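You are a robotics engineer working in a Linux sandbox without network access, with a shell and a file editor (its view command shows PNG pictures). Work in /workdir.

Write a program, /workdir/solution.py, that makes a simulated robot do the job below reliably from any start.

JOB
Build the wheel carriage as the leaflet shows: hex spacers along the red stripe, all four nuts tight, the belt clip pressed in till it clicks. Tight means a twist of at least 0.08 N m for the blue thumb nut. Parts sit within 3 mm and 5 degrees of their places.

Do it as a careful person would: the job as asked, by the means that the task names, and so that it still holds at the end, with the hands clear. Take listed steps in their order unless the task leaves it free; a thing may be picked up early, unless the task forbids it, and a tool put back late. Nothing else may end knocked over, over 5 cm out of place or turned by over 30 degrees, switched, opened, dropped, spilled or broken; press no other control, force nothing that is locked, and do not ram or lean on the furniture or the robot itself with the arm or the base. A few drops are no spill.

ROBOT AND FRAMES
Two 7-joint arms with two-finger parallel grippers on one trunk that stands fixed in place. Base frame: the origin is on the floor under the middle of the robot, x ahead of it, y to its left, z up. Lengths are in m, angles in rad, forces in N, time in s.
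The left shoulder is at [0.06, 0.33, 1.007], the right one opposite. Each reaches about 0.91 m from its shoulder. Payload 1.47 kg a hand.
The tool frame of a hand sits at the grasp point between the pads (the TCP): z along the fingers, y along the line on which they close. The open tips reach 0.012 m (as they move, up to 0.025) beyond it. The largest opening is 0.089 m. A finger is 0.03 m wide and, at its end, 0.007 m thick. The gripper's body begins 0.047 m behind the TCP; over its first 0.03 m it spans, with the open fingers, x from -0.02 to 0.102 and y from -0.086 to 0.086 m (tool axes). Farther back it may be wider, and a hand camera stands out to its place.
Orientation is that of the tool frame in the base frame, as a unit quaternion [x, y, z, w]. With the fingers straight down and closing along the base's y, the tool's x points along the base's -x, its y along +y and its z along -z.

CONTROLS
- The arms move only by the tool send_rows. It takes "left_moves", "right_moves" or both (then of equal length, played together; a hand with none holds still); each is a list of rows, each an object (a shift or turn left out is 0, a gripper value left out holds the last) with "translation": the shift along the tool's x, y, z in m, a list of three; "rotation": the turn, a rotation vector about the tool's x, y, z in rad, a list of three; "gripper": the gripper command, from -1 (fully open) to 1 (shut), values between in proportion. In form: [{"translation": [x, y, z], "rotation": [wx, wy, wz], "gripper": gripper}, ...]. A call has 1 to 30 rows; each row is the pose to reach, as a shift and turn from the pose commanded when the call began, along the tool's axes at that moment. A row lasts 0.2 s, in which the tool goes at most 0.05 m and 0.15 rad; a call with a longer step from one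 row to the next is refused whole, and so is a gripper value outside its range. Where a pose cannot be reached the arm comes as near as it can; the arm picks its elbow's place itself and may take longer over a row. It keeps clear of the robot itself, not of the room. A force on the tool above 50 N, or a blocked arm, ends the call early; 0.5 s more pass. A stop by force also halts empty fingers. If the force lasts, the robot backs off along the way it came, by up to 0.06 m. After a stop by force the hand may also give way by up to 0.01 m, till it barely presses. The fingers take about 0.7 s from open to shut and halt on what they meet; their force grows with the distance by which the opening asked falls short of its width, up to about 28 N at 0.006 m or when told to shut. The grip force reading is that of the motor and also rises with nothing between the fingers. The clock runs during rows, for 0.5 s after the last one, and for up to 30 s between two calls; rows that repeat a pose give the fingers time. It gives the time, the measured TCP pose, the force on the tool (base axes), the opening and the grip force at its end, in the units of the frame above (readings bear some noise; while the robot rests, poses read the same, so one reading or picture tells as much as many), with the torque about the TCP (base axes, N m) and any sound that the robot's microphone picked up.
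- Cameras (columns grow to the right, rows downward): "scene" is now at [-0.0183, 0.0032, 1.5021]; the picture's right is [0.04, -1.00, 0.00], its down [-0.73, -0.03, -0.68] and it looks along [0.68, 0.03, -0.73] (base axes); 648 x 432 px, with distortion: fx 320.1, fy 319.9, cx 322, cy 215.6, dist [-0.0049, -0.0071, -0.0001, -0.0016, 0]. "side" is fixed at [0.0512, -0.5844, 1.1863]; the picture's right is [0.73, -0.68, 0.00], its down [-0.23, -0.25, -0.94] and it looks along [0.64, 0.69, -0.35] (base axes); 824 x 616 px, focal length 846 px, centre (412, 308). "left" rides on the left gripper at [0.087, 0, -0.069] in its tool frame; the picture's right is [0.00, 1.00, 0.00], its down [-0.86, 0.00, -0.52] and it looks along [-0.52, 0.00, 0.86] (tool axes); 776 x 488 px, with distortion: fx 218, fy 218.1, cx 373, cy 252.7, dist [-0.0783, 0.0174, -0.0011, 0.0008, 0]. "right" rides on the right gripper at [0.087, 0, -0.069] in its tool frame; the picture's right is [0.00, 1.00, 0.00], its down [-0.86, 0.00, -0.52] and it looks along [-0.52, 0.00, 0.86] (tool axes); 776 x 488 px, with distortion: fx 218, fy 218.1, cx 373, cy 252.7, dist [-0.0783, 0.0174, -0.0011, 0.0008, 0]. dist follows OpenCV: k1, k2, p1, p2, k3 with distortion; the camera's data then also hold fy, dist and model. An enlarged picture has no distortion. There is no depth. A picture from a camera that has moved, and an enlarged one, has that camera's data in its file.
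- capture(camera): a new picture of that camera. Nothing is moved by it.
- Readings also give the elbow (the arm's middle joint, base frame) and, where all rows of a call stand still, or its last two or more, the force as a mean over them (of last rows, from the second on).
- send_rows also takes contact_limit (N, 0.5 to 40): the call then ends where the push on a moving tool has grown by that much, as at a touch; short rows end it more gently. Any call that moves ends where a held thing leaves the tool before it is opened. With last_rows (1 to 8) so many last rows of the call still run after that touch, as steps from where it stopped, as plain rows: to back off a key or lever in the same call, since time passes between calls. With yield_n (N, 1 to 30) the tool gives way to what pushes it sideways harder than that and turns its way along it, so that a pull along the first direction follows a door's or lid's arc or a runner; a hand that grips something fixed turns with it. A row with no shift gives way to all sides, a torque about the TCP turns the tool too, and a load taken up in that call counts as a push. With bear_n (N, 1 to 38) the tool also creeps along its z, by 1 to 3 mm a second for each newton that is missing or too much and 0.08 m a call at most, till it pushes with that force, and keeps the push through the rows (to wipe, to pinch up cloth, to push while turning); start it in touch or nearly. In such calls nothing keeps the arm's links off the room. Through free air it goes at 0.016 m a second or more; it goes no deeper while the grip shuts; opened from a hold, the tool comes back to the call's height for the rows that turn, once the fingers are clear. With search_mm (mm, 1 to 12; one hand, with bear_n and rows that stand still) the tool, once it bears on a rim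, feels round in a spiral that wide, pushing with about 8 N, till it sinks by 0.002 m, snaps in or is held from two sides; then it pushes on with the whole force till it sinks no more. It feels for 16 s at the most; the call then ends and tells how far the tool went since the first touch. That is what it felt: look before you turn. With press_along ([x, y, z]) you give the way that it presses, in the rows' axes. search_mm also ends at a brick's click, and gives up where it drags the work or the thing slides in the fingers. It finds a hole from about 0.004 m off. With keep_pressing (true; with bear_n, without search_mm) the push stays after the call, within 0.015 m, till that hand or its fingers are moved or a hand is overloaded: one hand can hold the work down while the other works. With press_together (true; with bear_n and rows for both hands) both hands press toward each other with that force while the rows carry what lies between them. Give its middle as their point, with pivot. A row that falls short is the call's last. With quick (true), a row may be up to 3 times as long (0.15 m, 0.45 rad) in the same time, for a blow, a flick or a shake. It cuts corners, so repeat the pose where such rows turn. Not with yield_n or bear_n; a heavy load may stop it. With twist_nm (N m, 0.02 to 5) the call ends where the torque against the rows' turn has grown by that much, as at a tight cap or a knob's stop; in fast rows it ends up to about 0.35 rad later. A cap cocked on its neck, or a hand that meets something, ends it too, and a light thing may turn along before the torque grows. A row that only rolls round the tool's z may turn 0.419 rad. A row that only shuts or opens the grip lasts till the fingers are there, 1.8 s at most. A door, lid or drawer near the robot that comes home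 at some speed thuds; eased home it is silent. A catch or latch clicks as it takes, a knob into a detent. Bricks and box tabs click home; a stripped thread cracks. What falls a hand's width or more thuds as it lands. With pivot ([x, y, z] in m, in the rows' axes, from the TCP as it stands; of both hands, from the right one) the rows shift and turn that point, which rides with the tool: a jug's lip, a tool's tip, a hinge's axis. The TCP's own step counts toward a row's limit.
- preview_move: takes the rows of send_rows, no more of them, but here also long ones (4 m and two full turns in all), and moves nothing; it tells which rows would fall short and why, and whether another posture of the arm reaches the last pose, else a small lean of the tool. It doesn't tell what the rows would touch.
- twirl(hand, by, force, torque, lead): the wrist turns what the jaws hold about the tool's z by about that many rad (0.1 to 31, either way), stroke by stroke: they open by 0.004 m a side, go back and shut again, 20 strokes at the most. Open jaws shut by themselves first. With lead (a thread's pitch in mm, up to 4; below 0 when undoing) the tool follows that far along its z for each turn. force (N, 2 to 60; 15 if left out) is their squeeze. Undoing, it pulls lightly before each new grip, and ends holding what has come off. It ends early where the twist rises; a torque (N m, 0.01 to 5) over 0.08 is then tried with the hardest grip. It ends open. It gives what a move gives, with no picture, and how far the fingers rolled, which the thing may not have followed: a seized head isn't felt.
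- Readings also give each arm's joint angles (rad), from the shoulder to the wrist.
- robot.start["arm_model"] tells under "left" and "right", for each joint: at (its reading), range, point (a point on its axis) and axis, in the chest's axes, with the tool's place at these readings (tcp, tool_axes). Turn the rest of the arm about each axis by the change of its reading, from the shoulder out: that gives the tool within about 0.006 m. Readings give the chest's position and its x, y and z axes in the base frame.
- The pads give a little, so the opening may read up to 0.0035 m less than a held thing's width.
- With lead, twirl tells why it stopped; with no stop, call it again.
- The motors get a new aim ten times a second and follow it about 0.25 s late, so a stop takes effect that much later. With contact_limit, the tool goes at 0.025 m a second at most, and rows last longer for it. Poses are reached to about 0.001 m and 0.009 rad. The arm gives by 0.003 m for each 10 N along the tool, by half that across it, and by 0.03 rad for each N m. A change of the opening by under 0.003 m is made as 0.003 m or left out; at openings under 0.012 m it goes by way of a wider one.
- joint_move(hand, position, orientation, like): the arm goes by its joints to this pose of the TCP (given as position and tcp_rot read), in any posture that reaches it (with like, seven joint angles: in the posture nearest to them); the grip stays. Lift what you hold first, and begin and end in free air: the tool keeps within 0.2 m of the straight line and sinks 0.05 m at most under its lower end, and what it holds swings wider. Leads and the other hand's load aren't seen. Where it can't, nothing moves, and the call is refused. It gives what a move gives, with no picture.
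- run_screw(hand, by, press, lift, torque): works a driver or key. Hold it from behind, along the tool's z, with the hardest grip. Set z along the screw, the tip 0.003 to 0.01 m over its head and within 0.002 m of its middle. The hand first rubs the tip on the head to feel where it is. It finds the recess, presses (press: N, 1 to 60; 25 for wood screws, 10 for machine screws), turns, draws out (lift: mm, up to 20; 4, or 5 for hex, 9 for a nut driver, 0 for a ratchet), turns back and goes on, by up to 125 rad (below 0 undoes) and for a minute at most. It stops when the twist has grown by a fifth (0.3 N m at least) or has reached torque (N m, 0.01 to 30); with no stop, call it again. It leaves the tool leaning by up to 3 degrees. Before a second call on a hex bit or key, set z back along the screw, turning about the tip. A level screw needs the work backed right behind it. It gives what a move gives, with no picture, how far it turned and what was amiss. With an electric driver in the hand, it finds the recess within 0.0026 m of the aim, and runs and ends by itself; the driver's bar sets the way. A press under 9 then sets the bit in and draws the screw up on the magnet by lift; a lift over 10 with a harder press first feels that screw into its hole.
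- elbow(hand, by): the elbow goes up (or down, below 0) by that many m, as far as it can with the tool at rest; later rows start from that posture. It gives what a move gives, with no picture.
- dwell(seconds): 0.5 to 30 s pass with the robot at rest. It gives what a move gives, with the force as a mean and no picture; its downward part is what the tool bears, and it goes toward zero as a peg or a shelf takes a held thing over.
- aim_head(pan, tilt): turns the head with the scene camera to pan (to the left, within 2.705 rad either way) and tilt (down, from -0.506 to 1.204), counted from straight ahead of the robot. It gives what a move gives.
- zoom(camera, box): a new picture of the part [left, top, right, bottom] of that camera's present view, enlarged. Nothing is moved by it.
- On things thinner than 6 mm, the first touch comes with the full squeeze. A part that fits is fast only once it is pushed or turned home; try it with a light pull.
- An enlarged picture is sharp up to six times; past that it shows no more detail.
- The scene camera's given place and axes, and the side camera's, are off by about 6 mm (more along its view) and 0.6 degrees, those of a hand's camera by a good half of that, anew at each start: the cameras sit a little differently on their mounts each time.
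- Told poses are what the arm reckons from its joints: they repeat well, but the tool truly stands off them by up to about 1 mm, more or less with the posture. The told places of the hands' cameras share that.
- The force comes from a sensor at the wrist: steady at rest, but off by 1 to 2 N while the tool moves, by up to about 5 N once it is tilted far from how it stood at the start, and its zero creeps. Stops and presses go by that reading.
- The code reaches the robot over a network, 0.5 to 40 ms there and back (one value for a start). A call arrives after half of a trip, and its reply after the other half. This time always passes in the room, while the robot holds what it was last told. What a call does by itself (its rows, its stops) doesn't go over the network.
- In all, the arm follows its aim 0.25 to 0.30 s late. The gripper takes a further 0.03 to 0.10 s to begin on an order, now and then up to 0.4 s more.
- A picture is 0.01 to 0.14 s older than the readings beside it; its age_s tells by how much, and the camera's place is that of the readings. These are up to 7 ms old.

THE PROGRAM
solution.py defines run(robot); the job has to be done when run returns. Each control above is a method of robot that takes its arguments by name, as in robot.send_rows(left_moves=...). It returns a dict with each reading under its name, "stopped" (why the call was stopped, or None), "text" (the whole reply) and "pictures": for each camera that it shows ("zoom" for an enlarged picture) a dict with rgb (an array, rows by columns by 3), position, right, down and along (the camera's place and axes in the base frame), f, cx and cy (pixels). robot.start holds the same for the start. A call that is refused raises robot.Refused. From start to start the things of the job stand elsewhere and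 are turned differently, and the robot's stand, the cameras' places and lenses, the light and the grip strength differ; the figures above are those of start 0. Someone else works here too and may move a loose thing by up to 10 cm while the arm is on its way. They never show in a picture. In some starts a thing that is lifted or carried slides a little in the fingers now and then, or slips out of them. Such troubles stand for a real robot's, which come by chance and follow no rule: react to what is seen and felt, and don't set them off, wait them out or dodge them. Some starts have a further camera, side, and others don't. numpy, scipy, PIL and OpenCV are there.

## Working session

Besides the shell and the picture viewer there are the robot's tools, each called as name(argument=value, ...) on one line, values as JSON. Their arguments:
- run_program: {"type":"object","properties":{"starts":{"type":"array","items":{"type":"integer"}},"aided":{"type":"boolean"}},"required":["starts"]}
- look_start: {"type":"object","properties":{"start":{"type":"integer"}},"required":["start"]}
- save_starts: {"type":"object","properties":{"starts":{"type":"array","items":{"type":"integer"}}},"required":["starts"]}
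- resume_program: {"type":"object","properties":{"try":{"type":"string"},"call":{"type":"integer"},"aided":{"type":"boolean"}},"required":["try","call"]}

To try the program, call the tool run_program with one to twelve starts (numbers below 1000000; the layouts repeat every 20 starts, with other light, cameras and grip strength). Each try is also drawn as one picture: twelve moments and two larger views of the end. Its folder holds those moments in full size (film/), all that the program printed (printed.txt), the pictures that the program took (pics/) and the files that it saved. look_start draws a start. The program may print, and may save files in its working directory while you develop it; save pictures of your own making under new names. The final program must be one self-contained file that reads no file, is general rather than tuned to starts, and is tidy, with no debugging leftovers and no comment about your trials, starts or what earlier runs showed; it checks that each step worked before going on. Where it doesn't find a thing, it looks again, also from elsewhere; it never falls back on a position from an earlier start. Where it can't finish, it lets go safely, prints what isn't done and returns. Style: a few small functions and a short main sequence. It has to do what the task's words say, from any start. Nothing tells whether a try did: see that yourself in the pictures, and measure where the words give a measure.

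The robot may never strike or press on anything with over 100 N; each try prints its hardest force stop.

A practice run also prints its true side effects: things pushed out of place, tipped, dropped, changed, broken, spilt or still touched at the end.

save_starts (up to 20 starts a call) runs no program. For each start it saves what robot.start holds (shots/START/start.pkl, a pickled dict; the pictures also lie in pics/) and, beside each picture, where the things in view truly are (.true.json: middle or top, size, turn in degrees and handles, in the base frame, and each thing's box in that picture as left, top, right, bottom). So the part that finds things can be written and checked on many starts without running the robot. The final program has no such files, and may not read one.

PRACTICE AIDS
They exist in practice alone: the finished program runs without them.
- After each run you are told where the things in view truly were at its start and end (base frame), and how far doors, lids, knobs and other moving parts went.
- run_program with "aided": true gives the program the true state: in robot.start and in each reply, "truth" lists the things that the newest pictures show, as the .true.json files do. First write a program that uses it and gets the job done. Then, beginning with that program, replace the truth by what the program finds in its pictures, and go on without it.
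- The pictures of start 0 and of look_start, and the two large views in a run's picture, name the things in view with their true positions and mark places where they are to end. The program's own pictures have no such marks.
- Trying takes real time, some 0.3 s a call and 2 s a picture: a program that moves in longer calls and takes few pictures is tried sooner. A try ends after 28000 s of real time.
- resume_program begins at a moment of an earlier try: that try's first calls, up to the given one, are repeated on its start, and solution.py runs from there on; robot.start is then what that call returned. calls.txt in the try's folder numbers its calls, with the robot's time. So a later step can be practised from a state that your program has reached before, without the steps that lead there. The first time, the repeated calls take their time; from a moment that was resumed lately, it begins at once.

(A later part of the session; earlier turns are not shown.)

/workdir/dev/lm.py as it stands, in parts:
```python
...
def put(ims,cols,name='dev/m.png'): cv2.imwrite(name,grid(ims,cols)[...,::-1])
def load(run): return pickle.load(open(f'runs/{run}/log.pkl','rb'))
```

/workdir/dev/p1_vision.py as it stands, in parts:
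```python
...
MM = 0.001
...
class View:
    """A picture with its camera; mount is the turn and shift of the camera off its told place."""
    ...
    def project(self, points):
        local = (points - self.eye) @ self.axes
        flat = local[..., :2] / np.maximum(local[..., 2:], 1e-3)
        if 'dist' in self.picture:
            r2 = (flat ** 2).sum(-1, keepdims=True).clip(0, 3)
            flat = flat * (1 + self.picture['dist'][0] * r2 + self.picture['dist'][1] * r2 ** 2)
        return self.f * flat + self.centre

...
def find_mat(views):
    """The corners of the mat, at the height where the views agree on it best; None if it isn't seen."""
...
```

```bash
cd /workdir; cat dev/base0.py; echo ------; cat dev/geo0.py; echo ------; cat dev/lm.py; echo -----; cat solution.py | tail -120
```

```text
import time
import numpy as np
from scipy.spatial.transform import Rotation as Rot
np.set_printoptions(precision=4, suppress=True, linewidth=200)
DOWN = np.diag([-1.0, 1.0, -1.0])
def down(yaw=0.0):
    return Rot.from_euler('z', yaw).as_matrix() @ DOWN
class Arm:
    def __init__(s, robot, hand):
        s.robot, s.hand, s.r = robot, hand, robot.start
    @property
    def p(s): return np.array(s.r[s.hand + '_position'])
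    @property
    def R(s): return Rot.from_quat(s.r[s.hand + '_tcp_rot']).as_matrix()
    def rows(s, rows, **k):
        t=time.time()
        s.r = s.robot.send_rows(**{s.hand + '_moves': rows}, **k)
        print('rows', len(rows), k, 'p', s.p, s.r[s.hand+'_tcp_rot'], 'F', s.r[s.hand+'_contact_force'], 'w', s.r[s.hand+'_width'], s.r[s.hand+'_grip_force'], s.r['stopped'], list(s.r['pictures']), 't', s.r['time_s'], 'real %.1f'%(time.time()-t))
        return s.r
    def go(s, p, R=None, g=None, step=0.03, hold=0, **k):
        R = s.R if R is None else R
        d = s.R.T @ (np.asarray(p) - s.p); w = Rot.from_matrix(s.R.T @ R).as_rotvec()
        n = int(max(1, np.ceil(np.linalg.norm(d) / step), np.ceil(np.linalg.norm(w) / 0.12)))
        rows = [dict(translation=list(map(float,d * i / n)), rotation=list(map(float,w * i / n))) for i in list(range(1, n + 1))+[n]*hold]
        if g is not None:
            for r in rows: r['gripper'] = g
        return s.rows(rows, **k)
    def grip(s, g):
        return s.rows([dict(gripper=g)])
def project(pic, p):
    d = np.asarray(p) - pic['position']
    x, y, z = d @ pic['right'], d @ pic['down'], d @ pic['along']
    x, y = x / z, y / z
    if 'dist' in pic:
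        k1,k2,p1,p2,k3 = pic['dist']; r2=x*x+y*y; k=1+k1*r2+k2*r2*r2+k3*r2**3
        x,y = x*k+2*p1*x*y+p2*(r2+2*x*x), y*k+p1*(r2+2*y*y)+2*p2*x*y
    return np.array([pic['f']*x+pic['cx'], pic.get('fy',pic['f'])*y+pic['cy']])
def zoom_at(robot, cam, pic, p, k):
    u,v = project(pic,p); h,w = pic['rgb'].shape[:2]
    t=time.time()
    r = robot.zoom(camera=cam, box=[float(u-w/2/k), float(v-h/2/k), float(u+w/2/k), float(v+h/2/k)])
    print('zoom',cam,u,v,k,r['text'],{a:b for a,b in r['pictures']['zoom'].items() if a in('f','cx','cy')},'real %.1f'%(time.time()-t))
    return r['pictures']['zoom']
def tilted(tilt, yaw=0.0):
    return Rot.from_euler('z', yaw).as_matrix() @ Rot.from_euler('y', -tilt).as_matrix() @ DOWN
def preview(A, p, R):
    d = A.R.T @ (np.asarray(p) - A.p); w = Rot.from_matrix(A.R.T @ R).as_rotvec()
    r = A.robot.preview_move(**{A.hand+'_moves':[dict(translation=list(map(float,d)), rotation=list(map(float,w)))]})
    print('preview', A.hand, p, r['text'], [k for k in r if k not in ('text','truth')])
def G(w): return float(np.clip(1-2*(w+0.0005)/0.0893,-1,1))
import pickle
LOG=[]
def look(A, p, k, tag):
    pic=dict(A.robot.start['pictures'][A.hand])
    R=A.R
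    pic['position']=A.p+R@np.array([0.0867,0,-0.0695]); pic['right']=R@[0,1,0]; pic['down']=R@[-0.856,0,-0.517]; pic['along']=R@[-0.517,0,0.856]
    z=zoom_at(A.robot,A.hand,pic,p,k)
    LOG.append(dict(tag=tag,hand=A.hand,p=A.p,R=A.R,pic=z,at=np.array(p),w=A.r[A.hand+'_width']))
    return z
def save(): pickle.dump(LOG,open('log.pkl','wb'))
def things(robot,name): return sorted([np.array(t['centre']) for t in robot.start['truth'] if t['name']==name],key=lambda p:p[1])
------
import sys; sys.path.insert(0,'dev')
from lm import *
import numpy as np, cv2
from scipy.optimize import least_squares
from scipy.spatial.transform import Rotation as Rot
np.set_printoptions(precision=3,suppress=True,linewidth=200)
class View:
    def __init__(s,pic,mount=np.zeros(7)):
        s.pic=pic; ax=np.column_stack([pic['right'],pic['down'],pic['along']])
        ax=Rot.from_matrix(ax).as_matrix()
        s.R=ax@Rot.from_rotvec(mount[:3]).as_matrix(); s.C=pic['position']+ax@mount[3:6]; s.f=pic['f']*(1+mount[6]); s.c=np.array([pic['cx'],pic['cy']])
    def project(s,P):
        q=(P-s.C)@s.R; return s.f*q[...,:2]/q[...,2:]+s.c
    def onplane(s,uv,z):
        d=np.concatenate([(uv-s.c)/s.f,np.ones(uv.shape[:-1]+(1,))],-1)@s.R.T
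        return s.C+d*((z-s.C[2])/d[...,2:])
    def plan(s,c,half,res,yaw=0):
        a=np.arange(-half[0],half[0]+res/2,res); b=np.arange(-half[1],half[1]+res/2,res)
        X,Y=np.meshgrid(a,b,indexing='ij'); P=c+np.stack([X,Y,0*X],-1)@Rot.from_euler('z',yaw).as_matrix().T
        uv=s.project(P).astype(np.float32)
        return cv2.remap(s.pic['rgb'],uv[...,0],uv[...,1],cv2.INTER_CUBIC)
def circ_fit(v,c,radii,span=0.012):
    res=0.0002
    im=v.plan(c,(span+0.012,)*2,res).astype(np.float32); im=cv2.GaussianBlur(np.sqrt(im+10),(0,0),1.2)
    gx=cv2.Sobel(im,-1,1,0)/8; gy=cv2.Sobel(im,-1,0,1)/8
    xx,yy,xy=(gx*gx).sum(2),(gy*gy).sum(2),(gx*gy).sum(2); n=xx+yy+0.2**2
    A,B=(xx-yy)/n,2*xy/n
    k=60; Y,X=np.mgrid[-k:k+1,-k:k+1]; r=np.hypot(X,Y); th=np.arctan2(Y,X)
    w=sum(np.exp(-((r-q/res)/1.0)**2/2)/q for q in radii); w/=w.sum()
    S=cv2.matchTemplate(A,(w*np.cos(2*th)).astype(np.float32),cv2.TM_CCORR)+cv2.matchTemplate(B,(w*np.sin(2*th)).astype(np.float32),cv2.TM_CCORR)
    i,j=np.unravel_index(S.argmax(),S.shape); sc=S.max()
    ctr=np.array([i+k,j+k],float); rs=np.array(radii)/res
    t=np.linspace(0,2*np.pi,90,endpoint=False); d=np.stack([np.cos(t),np.sin(t)],1); s=np.arange(-3,3.01,0.25)
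    for it in range(3):
        pts=[]
        for q in rs:
            U=(ctr+(q+s)[None,:,None]*d[:,None]).astype(np.float32)
            g=np.linalg.norm(cv2.remap(gy,U[...,1],U[...,0],cv2.INTER_LINEAR)*d[:,None,0:1]+cv2.remap(gx,U[...,1],U[...,0],cv2.INTER_LINEAR)*d[:,None,1:2],axis=2)
            g=np.maximum(g-0.6*g.max(1,keepdims=True),0)+1e-9
            pts.append(ctr+(q+(g*s).sum(1)/g.sum(1))[:,None]*d)
        o=least_squares(lambda x:np.concatenate([np.linalg.norm(p-x[:2],axis=1)-q for p,q in zip(pts,x[2:])]),np.r_[ctr,rs],loss='cauchy',f_scale=0.3).x
        ctr,rs=o[:2],o[2:]
    return c+np.r_[ctr*res-(span+0.012),0],rs*res,sc
def truth(s):
    st=pickle.load(open(f'shots/{s}/start.pkl','rb')); import json
    T=json.load(open(f'shots/{s}/pics/000_scene.true.json'))['things']
    t=[t for t in T if t['name']=='carriage base plate'][0]
    B=np.array(t['centre']); B[2]=0.748; yaw=np.radians(t['yaw']+90); Z=Rot.from_euler('z',yaw).as_matrix()
    return (lambda x,y,z: B+Z@[x,y,z]),yaw
def calib(s,hand,L,usef=False,verbose=True):
    W,yaw=truth(s)
    if hand=='left': marks=[(W(-0.115,0.094+0.046*i,0.009),[0.006]) for i in range(4)]+[(W(-0.06,0.094+0.046*i,0.009),[0.0027]) for i in range(4)]
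    else: marks=[(W(-0.11,-0.091-0.055*i,0.011),[0.0068,0.0042]) for i in range(4)]+[(W(-0.045,-0.096-0.052*i,0.012),[0.0078]) for i in range(4)]
    V=[l['pic'] for l in L if l['tag']=='cal' and l['hand']==hand]
    mount=np.zeros(7); M=np.array([m[0] for m in marks]); M0=M.copy()
    for rnd in range(2):
        obs=[]
        for j,p in enumerate(V):
            v=View(p,mount)
            for i,(c,r) in enumerate(marks):
                u=v.project(M[i])
                if not(30<u[0]<746 and 30<u[1]<456): continue
                q,rs,sc=circ_fit(v,M[i],r,0.012 if rnd==0 else 0.002)
                if sc>0.4: obs.append((j,i,v.project(q),rs))
        def res(x):
            m=np.r_[x[:6],x[6] if usef else 0]; P=np.c_[x[8:].reshape(-1,2),M0[:,2]+x[7]]; vs=[View(p,m) for p in V]
            return np.concatenate([(vs[j].onplane(u,P[i,2])-P[i])[:2]*1000 for j,i,u,_ in obs])
        o=least_squares(res,np.r_[mount,0,M[:,:2].ravel()],loss='soft_l1',f_scale=0.2,x_scale=0.001); x=o.x
        mount=np.r_[x[:6],x[6] if usef else 0]; M=np.c_[x[8:].reshape(-1,2),M0[:,2]+x[7]]
    if verbose:
        r=o.fun.reshape(-1,2); J=np.array([q[0] for q in obs])
        print(s,hand,'rot deg',np.degrees(mount[:3]),'shift mm',mount[3:6]*1000,'f%',mount[6]*100,'dz',x[7]*1000,'n',len(obs),'med',np.median(np.abs(r)), 'dM',(M-M0).mean(0)*1000)
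        print('    per view mean',[tuple(np.round(np.median(r[J==j],0),2).tolist()) for j in range(len(V))],'within',np.median(np.concatenate([np.abs(r[J==j]-np.median(r[J==j],0)) for j in range(len(V))])))
    return mount,x[7]
if __name__=='__main__':
    out={}
    for s in (0,5,10):
        L=load(f'005_start{s}')
        for h in ('left','right'):
            calib(s,h,L,True); out[s,h]=calib(s,h,L)
    pickle.dump(out,open('dev/mounts.pkl','wb'))
------
import sys,pickle,cv2,numpy as np
def grid(ims,cols):
    h=max(i.shape[0] for i in ims); w=max(i.shape[1] for i in ims)
    rows=(len(ims)+cols-1)//cols
    out=np.zeros((rows*h,cols*w,3),np.uint8)
    for k,i in enumerate(ims):
        r,c=divmod(k,cols); out[r*h:r*h+i.shape[0],c*w:c*w+i.shape[1]]=i
    return out
def put(ims,cols,name='dev/m.png'): cv2.imwrite(name,grid(ims,cols)[...,::-1])
def load(run): return pickle.load(open(f'runs/{run}/log.pkl','rb'))
-----
import time
import numpy as np
from scipy.spatial.transform import Rotation as Rot
np.set_printoptions(precision=4, suppress=True, linewidth=200)
DOWN = np.diag([-1.0, 1.0, -1.0])
def down(yaw=0.0):
    return Rot.from_euler('z', yaw).as_matrix() @ DOWN
class Arm:
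    def __init__(s, robot, hand):
        s.robot, s.hand, s.r = robot, hand, robot.start
    @property
    def p(s): return np.array(s.r[s.hand + '_position'])
    @property
    def R(s): return Rot.from_quat(s.r[s.hand + '_tcp_rot']).as_matrix()
    def rows(s, rows, **k):
        t=time.time()
        s.r = s.robot.send_rows(**{s.hand + '_moves': rows}, **k)
        print('rows', len(rows), k, 'p', s.p, s.r[s.hand+'_tcp_rot'], 'F', s.r[s.hand+'_contact_force'], 'w', s.r[s.hand+'_width'], s.r[s.hand+'_grip_force'], s.r['stopped'], list(s.r['pictures']), 't', s.r['time_s'], 'real %.1f'%(time.time()-t))
        return s.r
    def go(s, p, R=None, g=None, step=0.03, hold=0, **k):
        R = s.R if R is None else R
        d = s.R.T @ (np.asarray(p) - s.p); w = Rot.from_matrix(s.R.T @ R).as_rotvec()
        n = int(max(1, np.ceil(np.linalg.norm(d) / step), np.ceil(np.linalg.norm(w) / 0.12)))
        rows = [dict(translation=list(map(float,d * i / n)), rotation=list(map(float,w * i / n))) for i in list(range(1, n + 1))+[n]*hold]
        if g is not None:
            for r in rows: r['gripper'] = g
        return s.rows(rows, **k)
    def grip(s, g):
        return s.rows([dict(gripper=g)])
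def project(pic, p):
    d = np.asarray(p) - pic['position']
    x, y, z = d @ pic['right'], d @ pic['down'], d @ pic['along']
    x, y = x / z, y / z
    if 'dist' in pic:
        k1,k2,p1,p2,k3 = pic['dist']; r2=x*x+y*y; k=1+k1*r2+k2*r2*r2+k3*r2**3
        x,y = x*k+2*p1*x*y+p2*(r2+2*x*x), y*k+p1*(r2+2*y*y)+2*p2*x*y
    return np.array([pic['f']*x+pic['cx'], pic.get('fy',pic['f'])*y+pic['cy']])
def zoom_at(robot, cam, pic, p, k):
    u,v = project(pic,p); h,w = pic['rgb'].shape[:2]
    t=time.time()
    r = robot.zoom(camera=cam, box=[float(u-w/2/k), float(v-h/2/k), float(u+w/2/k), float(v+h/2/k)])
    print('zoom',cam,u,v,k,r['text'],{a:b for a,b in r['pictures']['zoom'].items() if a in('f','cx','cy')},'real %.1f'%(time.time()-t))
    return r['pictures']['zoom']
def tilted(tilt, yaw=0.0):
    return Rot.from_euler('z', yaw).as_matrix() @ Rot.from_euler('y', -tilt).as_matrix() @ DOWN
def preview(A, p, R):
    d = A.R.T @ (np.asarray(p) - A.p); w = Rot.from_matrix(A.R.T @ R).as_rotvec()
    r = A.robot.preview_move(**{A.hand+'_moves':[dict(translation=list(map(float,d)), rotation=list(map(float,w)))]})
    print('preview', A.hand, p, r['text'], [k for k in r if k not in ('text','truth')])
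def G(w): return float(np.clip(1-2*(w+0.0005)/0.0893,-1,1))
import pickle
LOG=[]
def look(A, p, k, tag):
    pic=dict(A.robot.start['pictures'][A.hand])
    R=A.R
    pic['position']=A.p+R@np.array([0.0867,0,-0.0695]); pic['right']=R@[0,1,0]; pic['down']=R@[-0.856,0,-0.517]; pic['along']=R@[-0.517,0,0.856]
    z=zoom_at(A.robot,A.hand,pic,p,k)
    LOG.append(dict(tag=tag,hand=A.hand,p=A.p,R=A.R,pic=z,at=np.array(p),w=A.r[A.hand+'_width']))
    return z
def save(): pickle.dump(LOG,open('log.pkl','wb'))
def things(robot,name): return sorted([np.array(t['centre']) for t in robot.start['truth'] if t['name']==name],key=lambda p:p[1])
def run(robot):
  try:
    L = Arm(robot, 'left'); Q = Arm(robot,'right')
    t=[t for t in robot.start['truth'] if t['name']=='carriage base plate'][0]
    B=np.array(t['centre']); B[2]=0.748; yaw=np.radians(t['yaw']+90); Z=Rot.from_euler('z',yaw).as_matrix()
    W=lambda x,y,z: B+Z@[x,y,z]
    L.go([0.5,0.2,1.0],down()); Q.r=L.r; Q.go([0.5,-0.2,1.0],down()); L.r=Q.r
    look(L,[0.68,0,0.75],1.5,'survey'); look(Q,[0.68,0,0.75],1.5,'survey')
    for A,c,s in ((L,W(-0.0875,0.163,0.009),1),(Q,W(-0.085,-0.16,0.011),-1)):
        A.r=L.r
        for yw,tl,dx,dz in ((0.1,0,0,0.08),(0.1,0,0.03,0.2),(0.8,0,0.0,0.1),(1.6,0,0.0,0.1),(1.6,0.35,0.0,0.1),(0.1,0.4,0.02,0.08),(0.1,-0.2,-0.02,0.12)):
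            T=tilted(tl,s*yw)
            A.go(c+Rot.from_euler('z',s*yw).apply([dx,0,dz]),T,hold=2)
            look(A,c,2.2 if dz<0.15 else 3.5,'cal')
        if A is L:
            A.go(W(0.0,0.175,0.11),tilted(0.1),hold=2); look(A,W(0.055,0.175,0.013),6,'plate')
            A.go(W(0.055,0.175,0.06),tilted(0.25),hold=2); look(A,W(0.055,0.175,0.013),5,'plate')
            A.go(W(0.055,0.175,0.13),tilted(0.25),hold=2); look(A,W(0.055,0.175,0.013),6,'plate')
            A.go(W(0,0,0.12),tilted(0.3),hold=2); look(A,W(0,0,0.03),5,'base')
            A.go(W(0,0,0.18),tilted(0.35),hold=2); look(A,W(0,0,0.03),6,'base')
            parts=[(W(-0.115,0.094,0),0.009,0.012,'round'),(W(-0.06,0.14,0),0.009,0.012,'hex')]
        else:
            A.go(W(0.0,-0.185,0.10),tilted(0.1),hold=2); look(A,W(0.05,-0.185,0.013),6,'clip')
            A.go(W(0.05,-0.185,0.07),tilted(0.25),hold=2); look(A,W(0.05,-0.185,0.013),6,'clip')
            A.go(W(0.05,-0.185,0.14),tilted(0.25),hold=2); look(A,W(0.05,-0.185,0.013),6,'clip')
            parts=[(W(-0.11,-0.146,0),0.011,0.024,'wheel'),(W(-0.045,-0.148,0),0.012,0.016,'nut')]
        for p,h,d,name in parts:
            A.go(p+[0,0,0.08],down(yaw),g=G(d+0.012),hold=2); look(A,p+[0,0,h],6,name)
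            A.go(p+[0,0,0.05],down(yaw),hold=2); look(A,p+[0,0,h],6,name)
            A.go(p+[0,0,0.027],down(yaw),step=0.005,hold=2); look(A,p+[0,0,h],6,name)
            A.grip(1); look(A,p+[0,0,h],6,name+'_grip')
            A.go(p+[0,0,0.087],down(yaw),hold=2); look(A,p+[0,0,h+0.06],6,name+'_held')
            zoom_at(robot,'side',robot.start['pictures']['side'],A.p-[0,0,0.015],6)
            A.go(p+[0,0,0.035],down(yaw))
            A.go(p+[0,0,0.02],down(yaw),step=0.002,contact_limit=2)
            A.grip(G(d+0.012))
            A.go(p+[0,0,0.08],down(yaw))
        A.go([0.5,s*0.25,0.95],down(),g=-1)
        L.r=A.r
  finally: save()
```

View /workdir/start0/pics/000_scene.png

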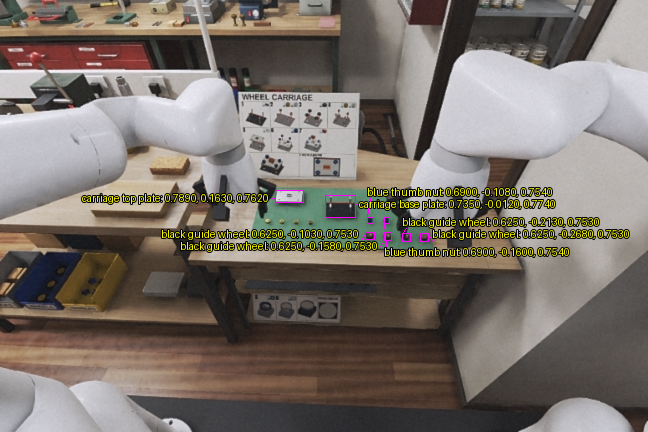

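```bash
cd /workdir; cat dev/t1.py; ls runs/*/ runs/004_start0/pics runs/003_start0/pics runs/002_start0/pics | head -120; python3 - <<'E'
import sys; sys.path.insert(0,'dev')
from lm import *
L=load('005_start0')
print([(i,l['tag'],l['hand']) for i,l in enumerate(L)])
put([l['pic']['rgb'] for l in L if l['tag'] in('base','plate','clip')][:8:1][1:7],2)
E
```

```text
import sys,time; sys.path.insert(0,'dev')
from lm import *
from geo0 import truth
from p1_vision import *
np.set_printoptions(precision=2,suppress=True,linewidth=200)
M=pickle.load(open('dev/mounts.pkl','rb'))
def over(v,kind,pose,pad=25,scale=1):
    uv=v.project(place(v.edges(kind,pose).mean(1),pose)); im=cv2.resize(v.rgb,None,fx=scale,fy=scale,interpolation=cv2.INTER_CUBIC)
    uv=(uv+0.5)*scale-0.5
    for u in uv: cv2.circle(im,(int(round(u[0]*16)),int(round(u[1]*16))),10,(255,0,255),-1,cv2.LINE_AA,4)
    a=np.maximum(uv.min(0)-pad,0).astype(int); b=(uv.max(0)+pad).astype(int)
    return im[a[1]:b[1],a[0]:b[0]]
if __name__=='__main__':
  ims=[]
  for s in (0,5,10):
    L=load(f'005_start{s}'); W,yaw=truth(s)
    for l in L:
        m,dz=M[s,l['hand']]; v=View(l['pic'],m[:6]); kind=l['tag'].split('_')[0]
        if kind in('cal','survey'): continue
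        kinds=[kind] if kind!='base' else ['base','posts']
        for k in kinds:
            g=np.r_[l['at']+[0,0,dz-HEIGHT[kind]],yaw]
            if kind=='base': g[2]=0.748+dz
            if kind=='clip': g[1]+=0.01; g[2]=0.748+dz
            t=time.time(); p=search(v,k,g,0.006,(0,))[0]; t1=time.time()
            fr=[0,1] if k in('round','wheel','nut') else [0,1,3]
            p,q=fit(v,k,p,fr); t2=time.time(); p2,q2=fit(v,k,p,fr+[2])
            print(s,l['tag'],k,(p-g)*[1e3,1e3,1e3,57.3],'%.2f'%q,'zfree',(p2-g)*[1e3,1e3,1e3,57.3],'%.2f'%q2,'%.2f %.2f'%(t1-t,t2-t1))
            if s==5 and k in('base','posts','clip'): ims.append(over(v,k,p2))
  put(ims,4)
runs/002_start0/:
calls.txt
film
film.png
pics
printed.txt
solution.py

runs/002_start0/pics:
000_left.json
000_left.png
000_right.json
000_right.png
000_scene.json
000_scene.png
000_side.json
000_side.png
001_zoom.json
001_zoom.png
002_zoom.json
002_zoom.png
003_zoom.json
003_zoom.png
004_zoom.json
004_zoom.png
005_zoom.json
005_zoom.png
006_zoom.json
006_zoom.png
007_zoom.json
007_zoom.png
008_zoom.json
008_zoom.png
009_zoom.json
009_zoom.png
010_zoom.json
010_zoom.png
011_zoom.json
011_zoom.png

runs/003_start0/:
calls.txt
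film
film.png
pics
printed.txt
solution.py

runs/003_start0/pics:
000_left.json
000_left.png
000_right.json
000_right.png
000_scene.json
000_scene.png
000_side.json
000_side.png
004_left.json
004_left.png
005_zoom.json
005_zoom.png
006_zoom.json
006_zoom.png
008_zoom.json
008_zoom.png
011_zoom.json
011_zoom.png
013_zoom.json
013_zoom.png
015_zoom.json
015_zoom.png
017_zoom.json
017_zoom.png
019_zoom.json
019_zoom.png
021_zoom.json
021_zoom.png
024_zoom.json
024_zoom.png
025_left.json
025_left.png
026_zoom.json
026_zoom.png

runs/004_start0/:
calls.txt
film
film.png
log.pkl
pics
printed.txt
solution.py

runs/004_start0/pics:
000_left.json
000_left.png
000_right.json
000_right.png
000_scene.json
000_scene.png
000_side.json
000_side.png
007_left.json
007_left.png
009_left.json
009_left.png
011_zoom.json
011_zoom.png
014_zoom.json
014_zoom.png
016_zoom.json
016_zoom.png
018_zoom.json
018_zoom.png
020_zoom.json
020_zoom.png
022_zoom.json
022_zoom.png
025_zoom.json
025_zoom.png
[(0, 'survey', 'left'), (1, 'survey', 'right'), (2, 'cal', 'left'), (3, 'cal', 'left'), (4, 'cal', 'left'), (5, 'cal', 'left'), (6, 'cal', 'left'), (7, 'cal', 'left'), (8, 'cal', 'left'), (9, 'plate', 'left'), (10, 'plate', 'left'), (11, 'plate', 'left'), (12, 'base', 'left'), (13, 'base', 'left'), (14, 'round', 'left'), (15, 'round', 'left'), (16, 'round', 'left'), (17, 'round_grip', 'left'), (18, 'round_held', 'left'), (19, 'hex', 'left'), (20, 'hex', 'left'), (21, 'hex', 'left'), (22, 'hex_grip', 'left'), (23, 'hex_held', 'left'), (24, 'cal', 'right'), (25, 'cal', 'right'), (26, 'cal', 'right'), (27, 'cal', 'right'), (28, 'cal', 'right'), (29, 'cal', 'right'), (30, 'cal', 'right'), (31, 'clip', 'right'), (32, 'clip', 'right'), (33, 'clip', 'right'), (34, 'wheel', 'right'), (35, 'wheel', 'right'), (36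, 'wheel', 'right'), (37, 'wheel_grip', 'right'), (38, 'wheel_held', 'right'), (39, 'nut', 'right'), (40, 'nut', 'right'), (41, 'nut', 'right'), (42, 'nut_grip', 'right'), (43, 'nut_held', 'right')]
```

View /workdir/dev/m.png

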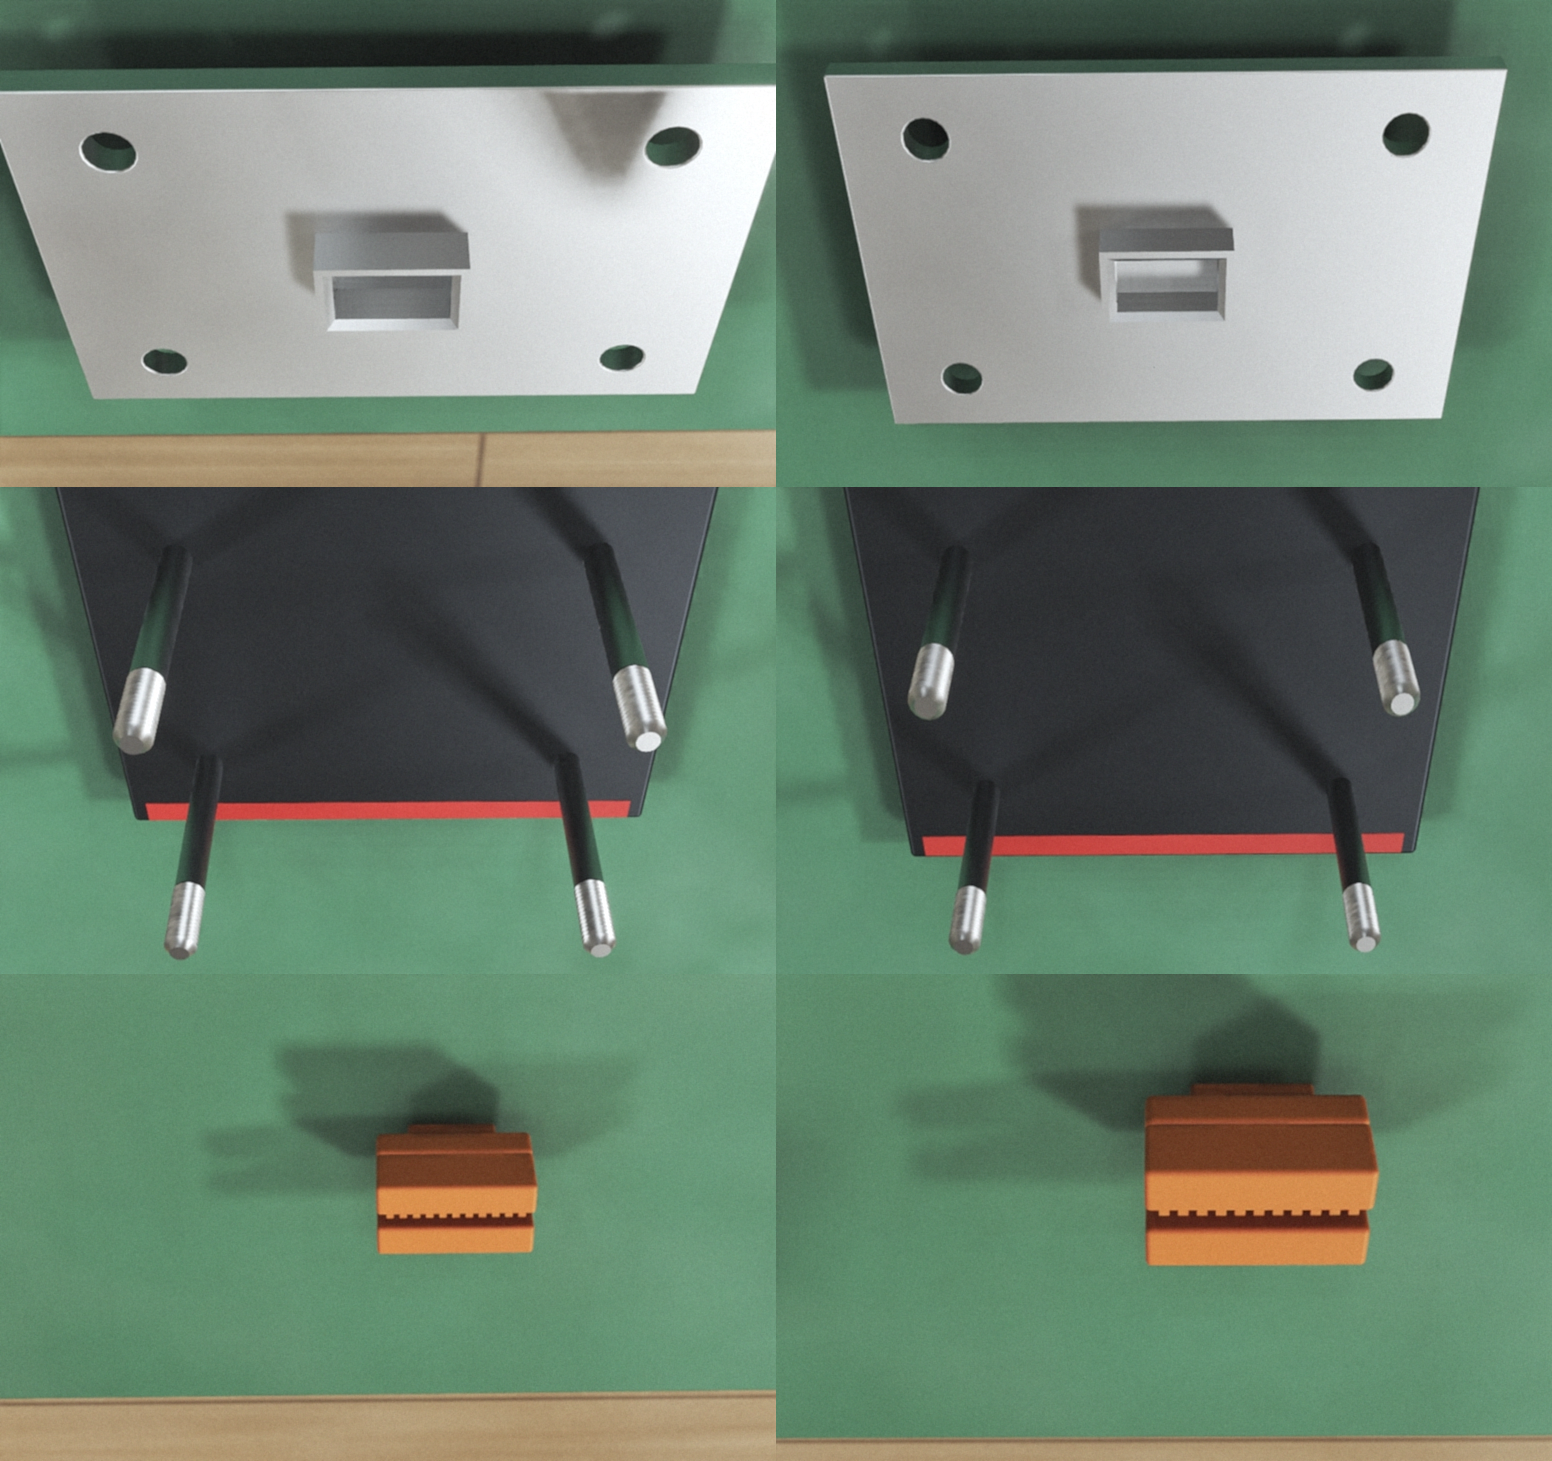

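```bash
cd /workdir; cat runs/005_start0/pics/003_zoom.json 2>/dev/null | head -50; ls runs/005_start0/pics | head -70 | tr '\n' ' '; head -20 runs/005_start0/calls.txt; grep -n "^zoom" runs/005_start0/printed.txt | head -3; cat start0/pics/000_left.json; python3 - <<'E'
import pickle
s=pickle.load(open('shots/0/start.pkl','rb'))
print(list(s)); print({k:(v if k!='rgb' else v.shape) for k,v in s['pictures']['left'].items()})
E
```

```text
{"position": [0.4129, 0.2001, 1.0699], "right": [-0.0008, 1.0, -0.0002], "down": [0.8555, 0.0007, 0.5179], "along": [0.5179, 0.0003, -0.8555], "f": 302.1, "cx": 543.0, "cy": 191.8, "age_s": 0.04}000_left.json 000_left.png 000_right.json 000_right.png 000_scene.json 000_scene.png 000_side.json 000_side.png 003_zoom.json 003_zoom.png 004_zoom.json 004_zoom.png 007_zoom.json 007_zoom.png 009_zoom.json 009_zoom.png 011_zoom.json 011_zoom.png 014_zoom.json 014_zoom.png 016_zoom.json 016_zoom.png 019_zoom.json 019_zoom.png 021_zoom.json 021_zoom.png 023_zoom.json 023_zoom.png 026_zoom.json 026_zoom.png 028_zoom.json 028_zoom.png 030_zoom.json 030_zoom.png 033_zoom.json 033_zoom.png 035_zoom.json 035_zoom.png 037_zoom.json 037_zoom.png 040_zoom.json 040_zoom.png 042_zoom.json 042_zoom.png 044_zoom.json 044_zoom.png 045_zoom.json 045_zoom.png 052_zoom.json 052_zoom.png 054_zoom.json 054_zoom.png 057_zoom.json 057_zoom.png 059_zoom.json 059_zoom.png 061_zoom.json 061_zoom.png 062_zoom.json 062_zoom.png 071_zoom.json 071_zoom.png 073_zoom.json 073_zoom.png 075_zoom.json 075_zoom.png 078_zoom.json 078_zoom.png 080_zoom.json 080_zoom.png 1 0.8 s send_rows
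2 2.7 s send_rows
3 2.7 s zoom
4 2.7 s zoom
5 5.3 s send_rows
6 5.3 s zoom
7 7.2 s send_rows
8 7.2 s zoom
9 9.4 s send_rows
10 9.4 s zoom
11 11.8 s send_rows
12 11.8 s zoom
13 13.3 s send_rows
14 13.3 s zoom
15 16.9 s send_rows
16 16.9 s zoom
17 19.0 s send_rows
18 19.0 s zoom
19 20.8 s send_rows
20 20.8 s zoom
3:zoom left 269.0989201096437 285.21079745306207 1.5 1.39 times; it has an f, cx and cy of its own {'f': 302.1, 'cx': 543.0, 'cy': 191.8} real 0.6
4:zoom right 478.0482763471129 285.59505958523437 1.5 1.39 times; it has an f, cx and cy of its own {'f': 302.5, 'cx': 233.7, 'cy': 190.9} real 0.5
6:zoom left 373.2921216277509 249.34340295145816 2.2 2.06 times; it has an f, cx and cy of its own {'f': 448.4, 'cx': 388.2, 'cy': 250.2} real 0.6
{"position": [0.389, 0.2152, 1.0753], "right": [-0.0008, 1.0, 0.0003], "down": [0.8557, 0.0006, 0.5175], "along": [0.5175, 0.0006, -0.8557], "f": 218.0, "cx": 373.0, "cy": 252.7, "fy": 218.1, "dist": [-0.0783, 0.0174, -0.0011, 0.0008, 0], "model": "radial", "age_s": 0.054}['stopped', 'text', 'time_s', 'left_position', 'left_tcp_rot', 'left_contact_force', 'left_torque', 'left_width', 'left_grip_force', 'left_joint angles', 'left_elbow', 'right_position', 'right_tcp_rot', 'right_contact_force', 'right_torque', 'right_width', 'right_grip_force', 'right_joint angles', 'right_elbow', 'chest position', 'chest axes', 'head pan, tilt', 'pictures', 'arm_model']
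{'position': array([0.389 , 0.2152, 1.0753]), 'right': array([-8.e-04,  1.e+00,  3.e-04]), 'down': array([8.557e-01, 6.000e-04, 5.175e-01]), 'along': array([ 5.175e-01,  6.000e-04, -8.557e-01]), 'f': 218.0, 'cx': 373.0, 'cy': 252.7, 'fy': 218.1, 'dist': array([-0.0783,  0.0174, -0.0011,  0.0008,  0.    ]), 'model': 'radial', 'age_s': 0.054, 'rgb': (488, 776, 3)}
```

```bash
cd /workdir; python3 - <<'E'
import sys,glob,json; sys.path.insert(0,'dev')
from lm import *
fs=[f for f in sorted(glob.glob('runs/005_start0/pics/*_zoom.json')) if abs(json.load(open(f))['position'][1]+0.58)<0.03]
print(fs)
L=load('005_start0')
ims=[cv2.imread(f.replace('.json','.png'))[...,::-1] for f in fs][::2]+[l['pic']['rgb'] for l in L if l['tag'].endswith('held')]
put(ims,2)
E
```

```text
['runs/005_start0/pics/045_zoom.json', 'runs/005_start0/pics/062_zoom.json', 'runs/005_start0/pics/104_zoom.json', 'runs/005_start0/pics/121_zoom.json']
```

View /workdir/dev/m.png

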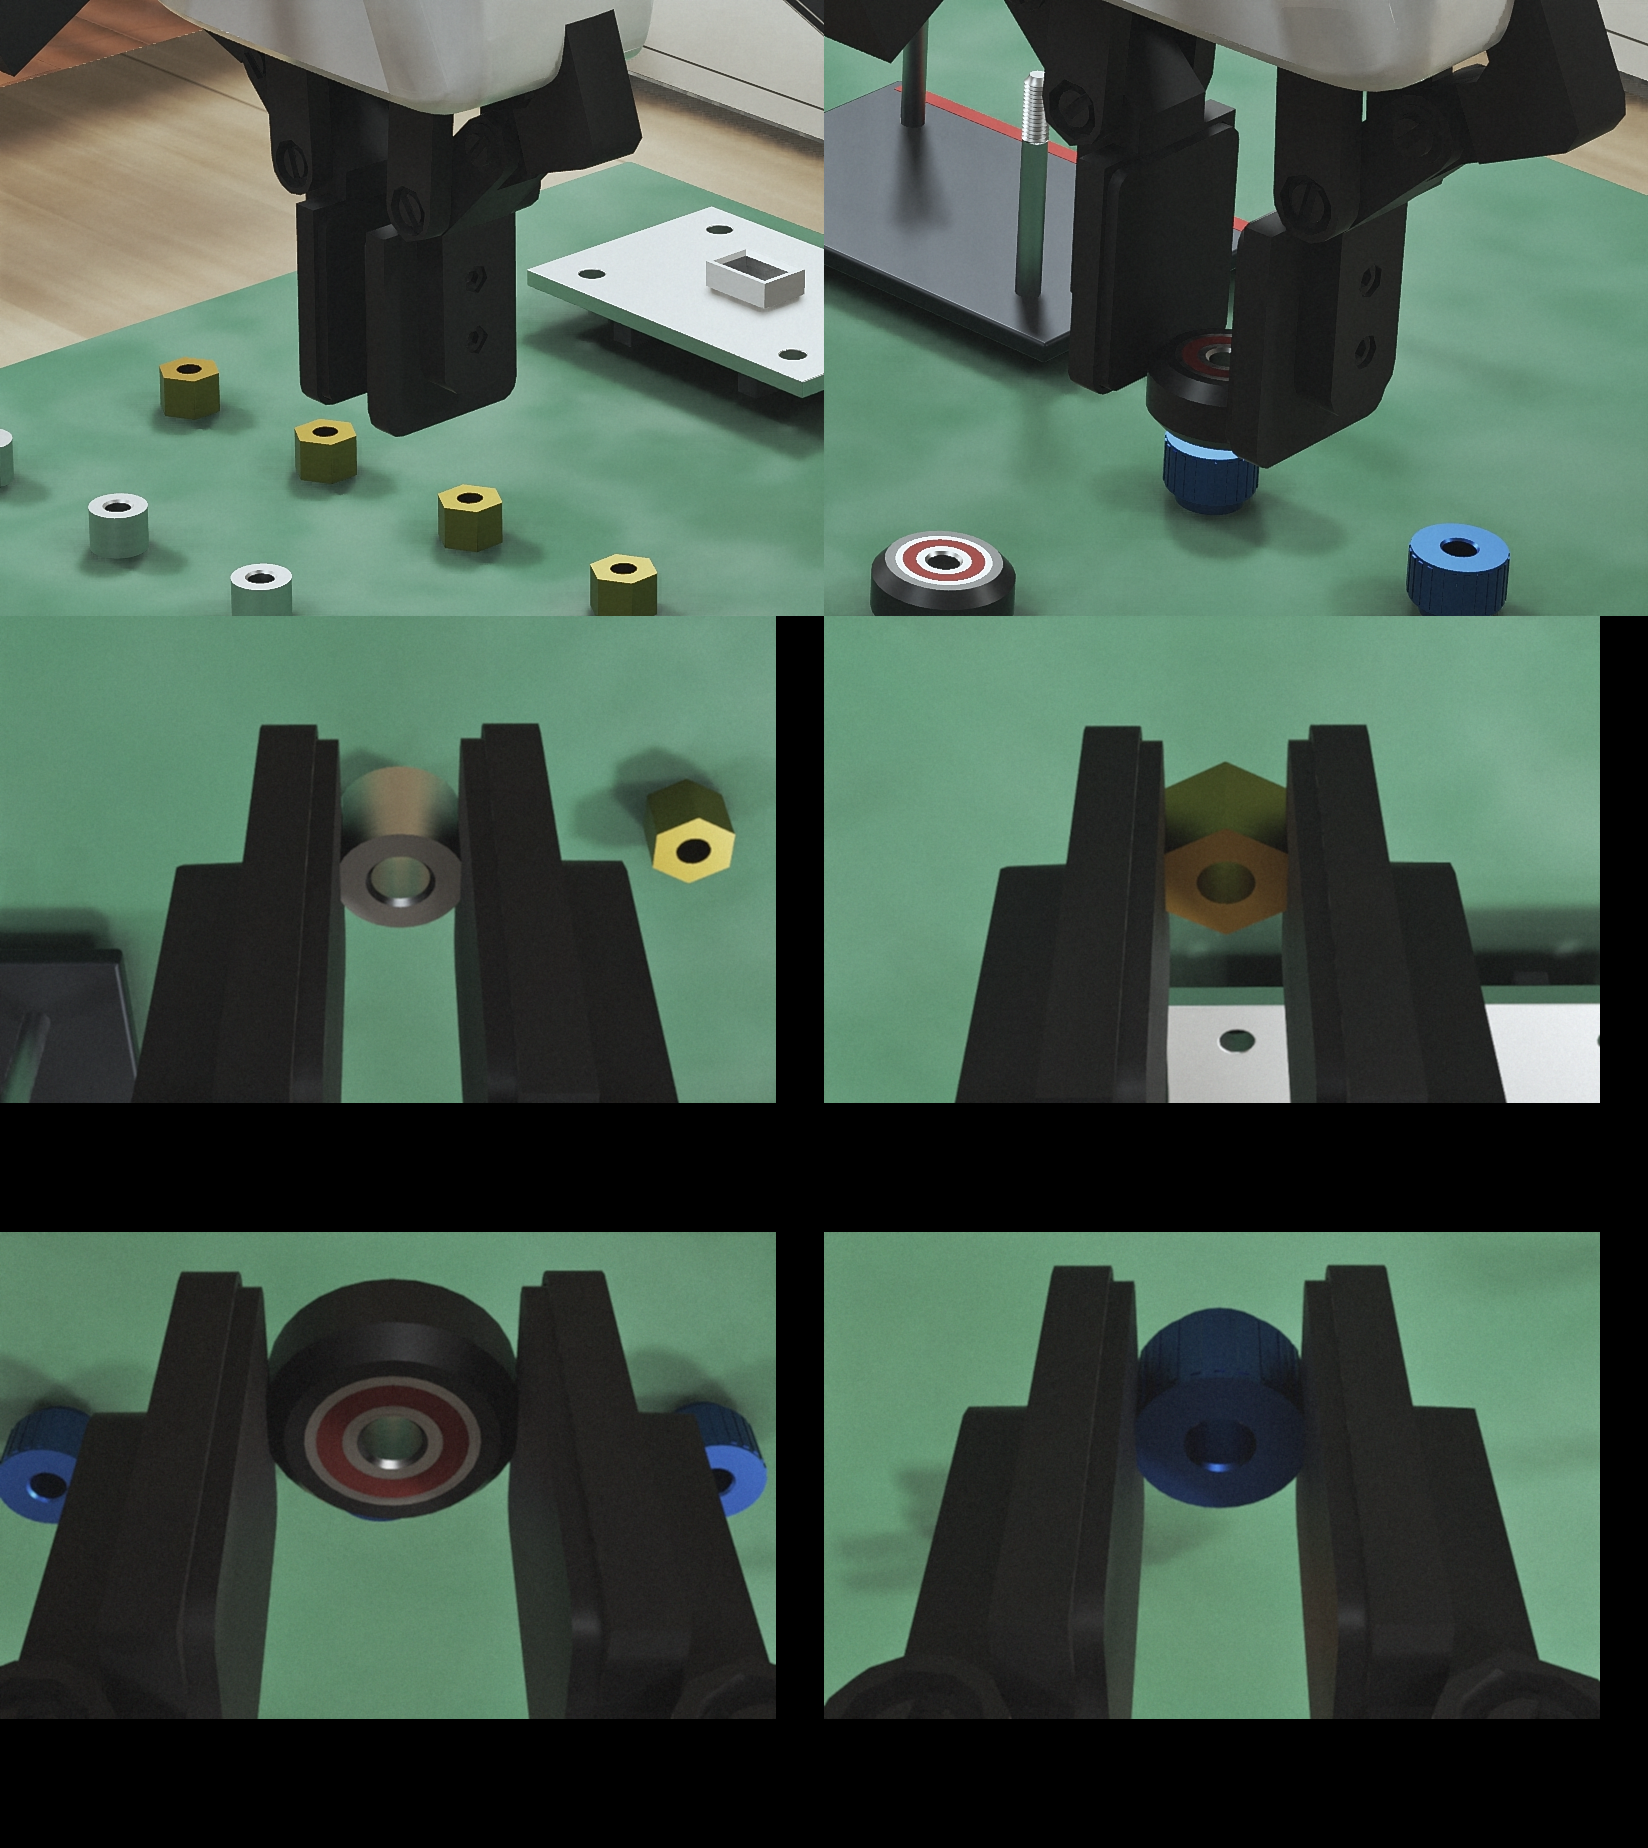

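```bash
cd /workdir; cat > dev/p2_hands.py <<'E'


# ---------------------------------------------------------------- hands

TIP = 25 * MM  # how far the fingertips reach beyond the TCP at small openings
FULL_OPENING = 88.8 * MM
WRIST = 0.247  # from the TCP back to the wrist joint
REACH = 0.705  # from the shoulder out to the wrist, on the level


class Stuck(Exception):
    """A step that could not be done."""


def attitude(yaw, tilt=0.0):
    """Tool axes with the fingers down and leaning outward by tilt; they close along the turned y."""
    return Rotation.from_euler('ZY', [yaw, -tilt]).as_matrix() @ np.diag([-1.0, 1.0, -1.0])


def command(opening):
    return float(np.clip(1 - 2 * opening / FULL_OPENING, -1, 1))


class Hand:
    """One arm with its gripper and camera; both hands share the latest readings."""

    def __init__(self, robot, name, readings):
        self.robot, self.name, self.readings = robot, name, readings
        self.side = 1 if name == 'left' else -1
        self.shoulder = np.array(readings['chest position']) + [0.06, 0.33 * self.side, 0]
        self.mount = np.zeros(6)
        self.lens, self.lens_at = View(robot.start['pictures'][name]), (self.position, self.axes)

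    position = property(lambda self: np.array(self.readings[self.name + '_position']))
    axes = property(lambda self: Rotation.from_quat(self.readings[self.name + '_tcp_rot']).as_matrix())
    force = property(lambda self: np.array(self.readings[self.name + '_contact_force']))
    torque = property(lambda self: np.array(self.readings[self.name + '_torque']))
    width = property(lambda self: self.readings[self.name + '_width'])

    def call(self, control, **arguments):
        reply = getattr(self.robot, control)(**arguments)
        self.readings.update(reply)
        return reply

    def send(self, rows, **options):
        return self.call('send_rows', **{self.name + '_moves': rows}, **options)

    def move(self, position, axes=None, opening=None, step=0.025, **options):
        """Goes in a straight line; gives why it was stopped, or None."""
        axes = self.axes if axes is None else axes
        while True:
            shift = self.axes.T @ (position - self.position)
            turn = Rotation.from_matrix(self.axes.T @ axes).as_rotvec()
            count = int(max(np.linalg.norm(shift) / step, np.linalg.norm(turn) / 0.12)) + 1
            grip = {} if opening is None else dict(gripper=command(opening))
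            rows = [dict(translation=(shift * i / count).tolist(), rotation=(turn * i / count).tolist(), **grip)
                    for i in range(1, min(count, 29) + 1)]
            before = self.position, self.axes
            stopped = self.send(rows + rows[-1:], **options)['stopped']
            if stopped or count <= 29 or np.allclose(before[0], self.position, atol=MM):
                return stopped

    def grip(self, opening):
        self.send([dict(gripper=command(opening))])

    def look(self, point, zoom):
        """An enlarged picture around point."""
        (position, axes), size = self.lens_at, np.array(self.lens.rgb.shape[1::-1])
        middle = self.lens.project(position + axes @ self.axes.T @ (point - self.position))
        corner = np.clip(middle - size / zoom / 2, 0, size - size / zoom)
        reply = self.robot.zoom(camera=self.name, box=[*corner.tolist(), *(corner + size / zoom).tolist()])
        return View(reply['pictures']['zoom'], self.mount)
E
cat > dev/dbg.py <<'E'


# ---- dev only
import time as _time, traceback as _tb
np.set_printoptions(precision=4, suppress=True, linewidth=220)
_LOG = []
def log(*a):
    with open('log.txt', 'a') as f: print(*a, file=f)
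def mm(p): return np.round(np.array(p) * ([1e3] * 3 + [57.296])[:len(p)], 2).tolist()
class Spy:
    def __init__(s, robot, n=0):
        s.robot, s.n, s.start, s.Refused = robot, n, robot.start, robot.Refused
        s.truth = robot.start.get('truth')
    def __getattr__(s, name):
        def call(**k):
            s.n += 1
            try: r = getattr(s.robot, name)(**k)
            except Exception as e:
                log(s.n, name, 'REFUSED', e); raise
            if r.get('truth'): s.truth = r['truth']
            h = k.get('hand') or k.get('camera') or ('left' if 'left_moves' in k else 'right')
            o = {a: b for a, b in k.items() if not a.endswith('_moves') and a not in ('hand', 'box', 'camera')}
            if h + '_position' in r:
                rows = k.get(h + '_moves', [])
                e = Rotation.from_matrix(Rotation.from_quat(r[h + '_tcp_rot']).as_matrix() @ np.diag([-1., 1, -1])).as_euler('ZYX', degrees=True)
                extra = {a: b for a, b in r.items() if a not in s.start and a not in ('truth', 'left_moves') and 'mean' not in a}
                log(s.n, name, h, len(rows), o or '', 'p', mm(r[h + '_position']), 'e', np.round(e, 1).tolist(), 'F', r[h + '_contact_force'], 'T', r[h + '_torque'], 'w %.1f' % (1e3 * r[h + '_width']), r[h + '_grip_force'], 't', r['time_s'], r['stopped'] or '', extra or '')
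            else: log(s.n, name, h, o or '')
            s.last = r
            return r
        return call
E
cat > dev/e1.py <<'E'
def run(robot):
    robot = Spy(robot)
    readings = dict(robot.start)
    hands = [Hand(robot, n, readings) for n in ('left', 'right')]
    mat = find_mat([View(robot.start['pictures'][k]) for k in ('scene', 'left', 'right')])
    c = mat.mean(0); log('mat', mat.tolist())
    for h in hands:
        h.move(c + [-0.06, 0.16 * h.side, 0.22], attitude(0, 0.26), FULL_OPENING)
        h.look(c + [0, 0.13 * h.side, 0], 2)
        h.look(c + [-0.07, 0.16 * h.side, 0], 4)
        h.look(c + [0.07, 0.16 * h.side, 0], 6)
        h.look(c + [0.02, 0, 0.02], 6)
        h.move(c + [-0.15, 0.25 * h.side, 0.22], attitude(0, 0.0))
E
cat dev/p1_vision.py dev/p2_hands.py dev/dbg.py dev/e1.py > solution.py
```

```text
(no output)
```

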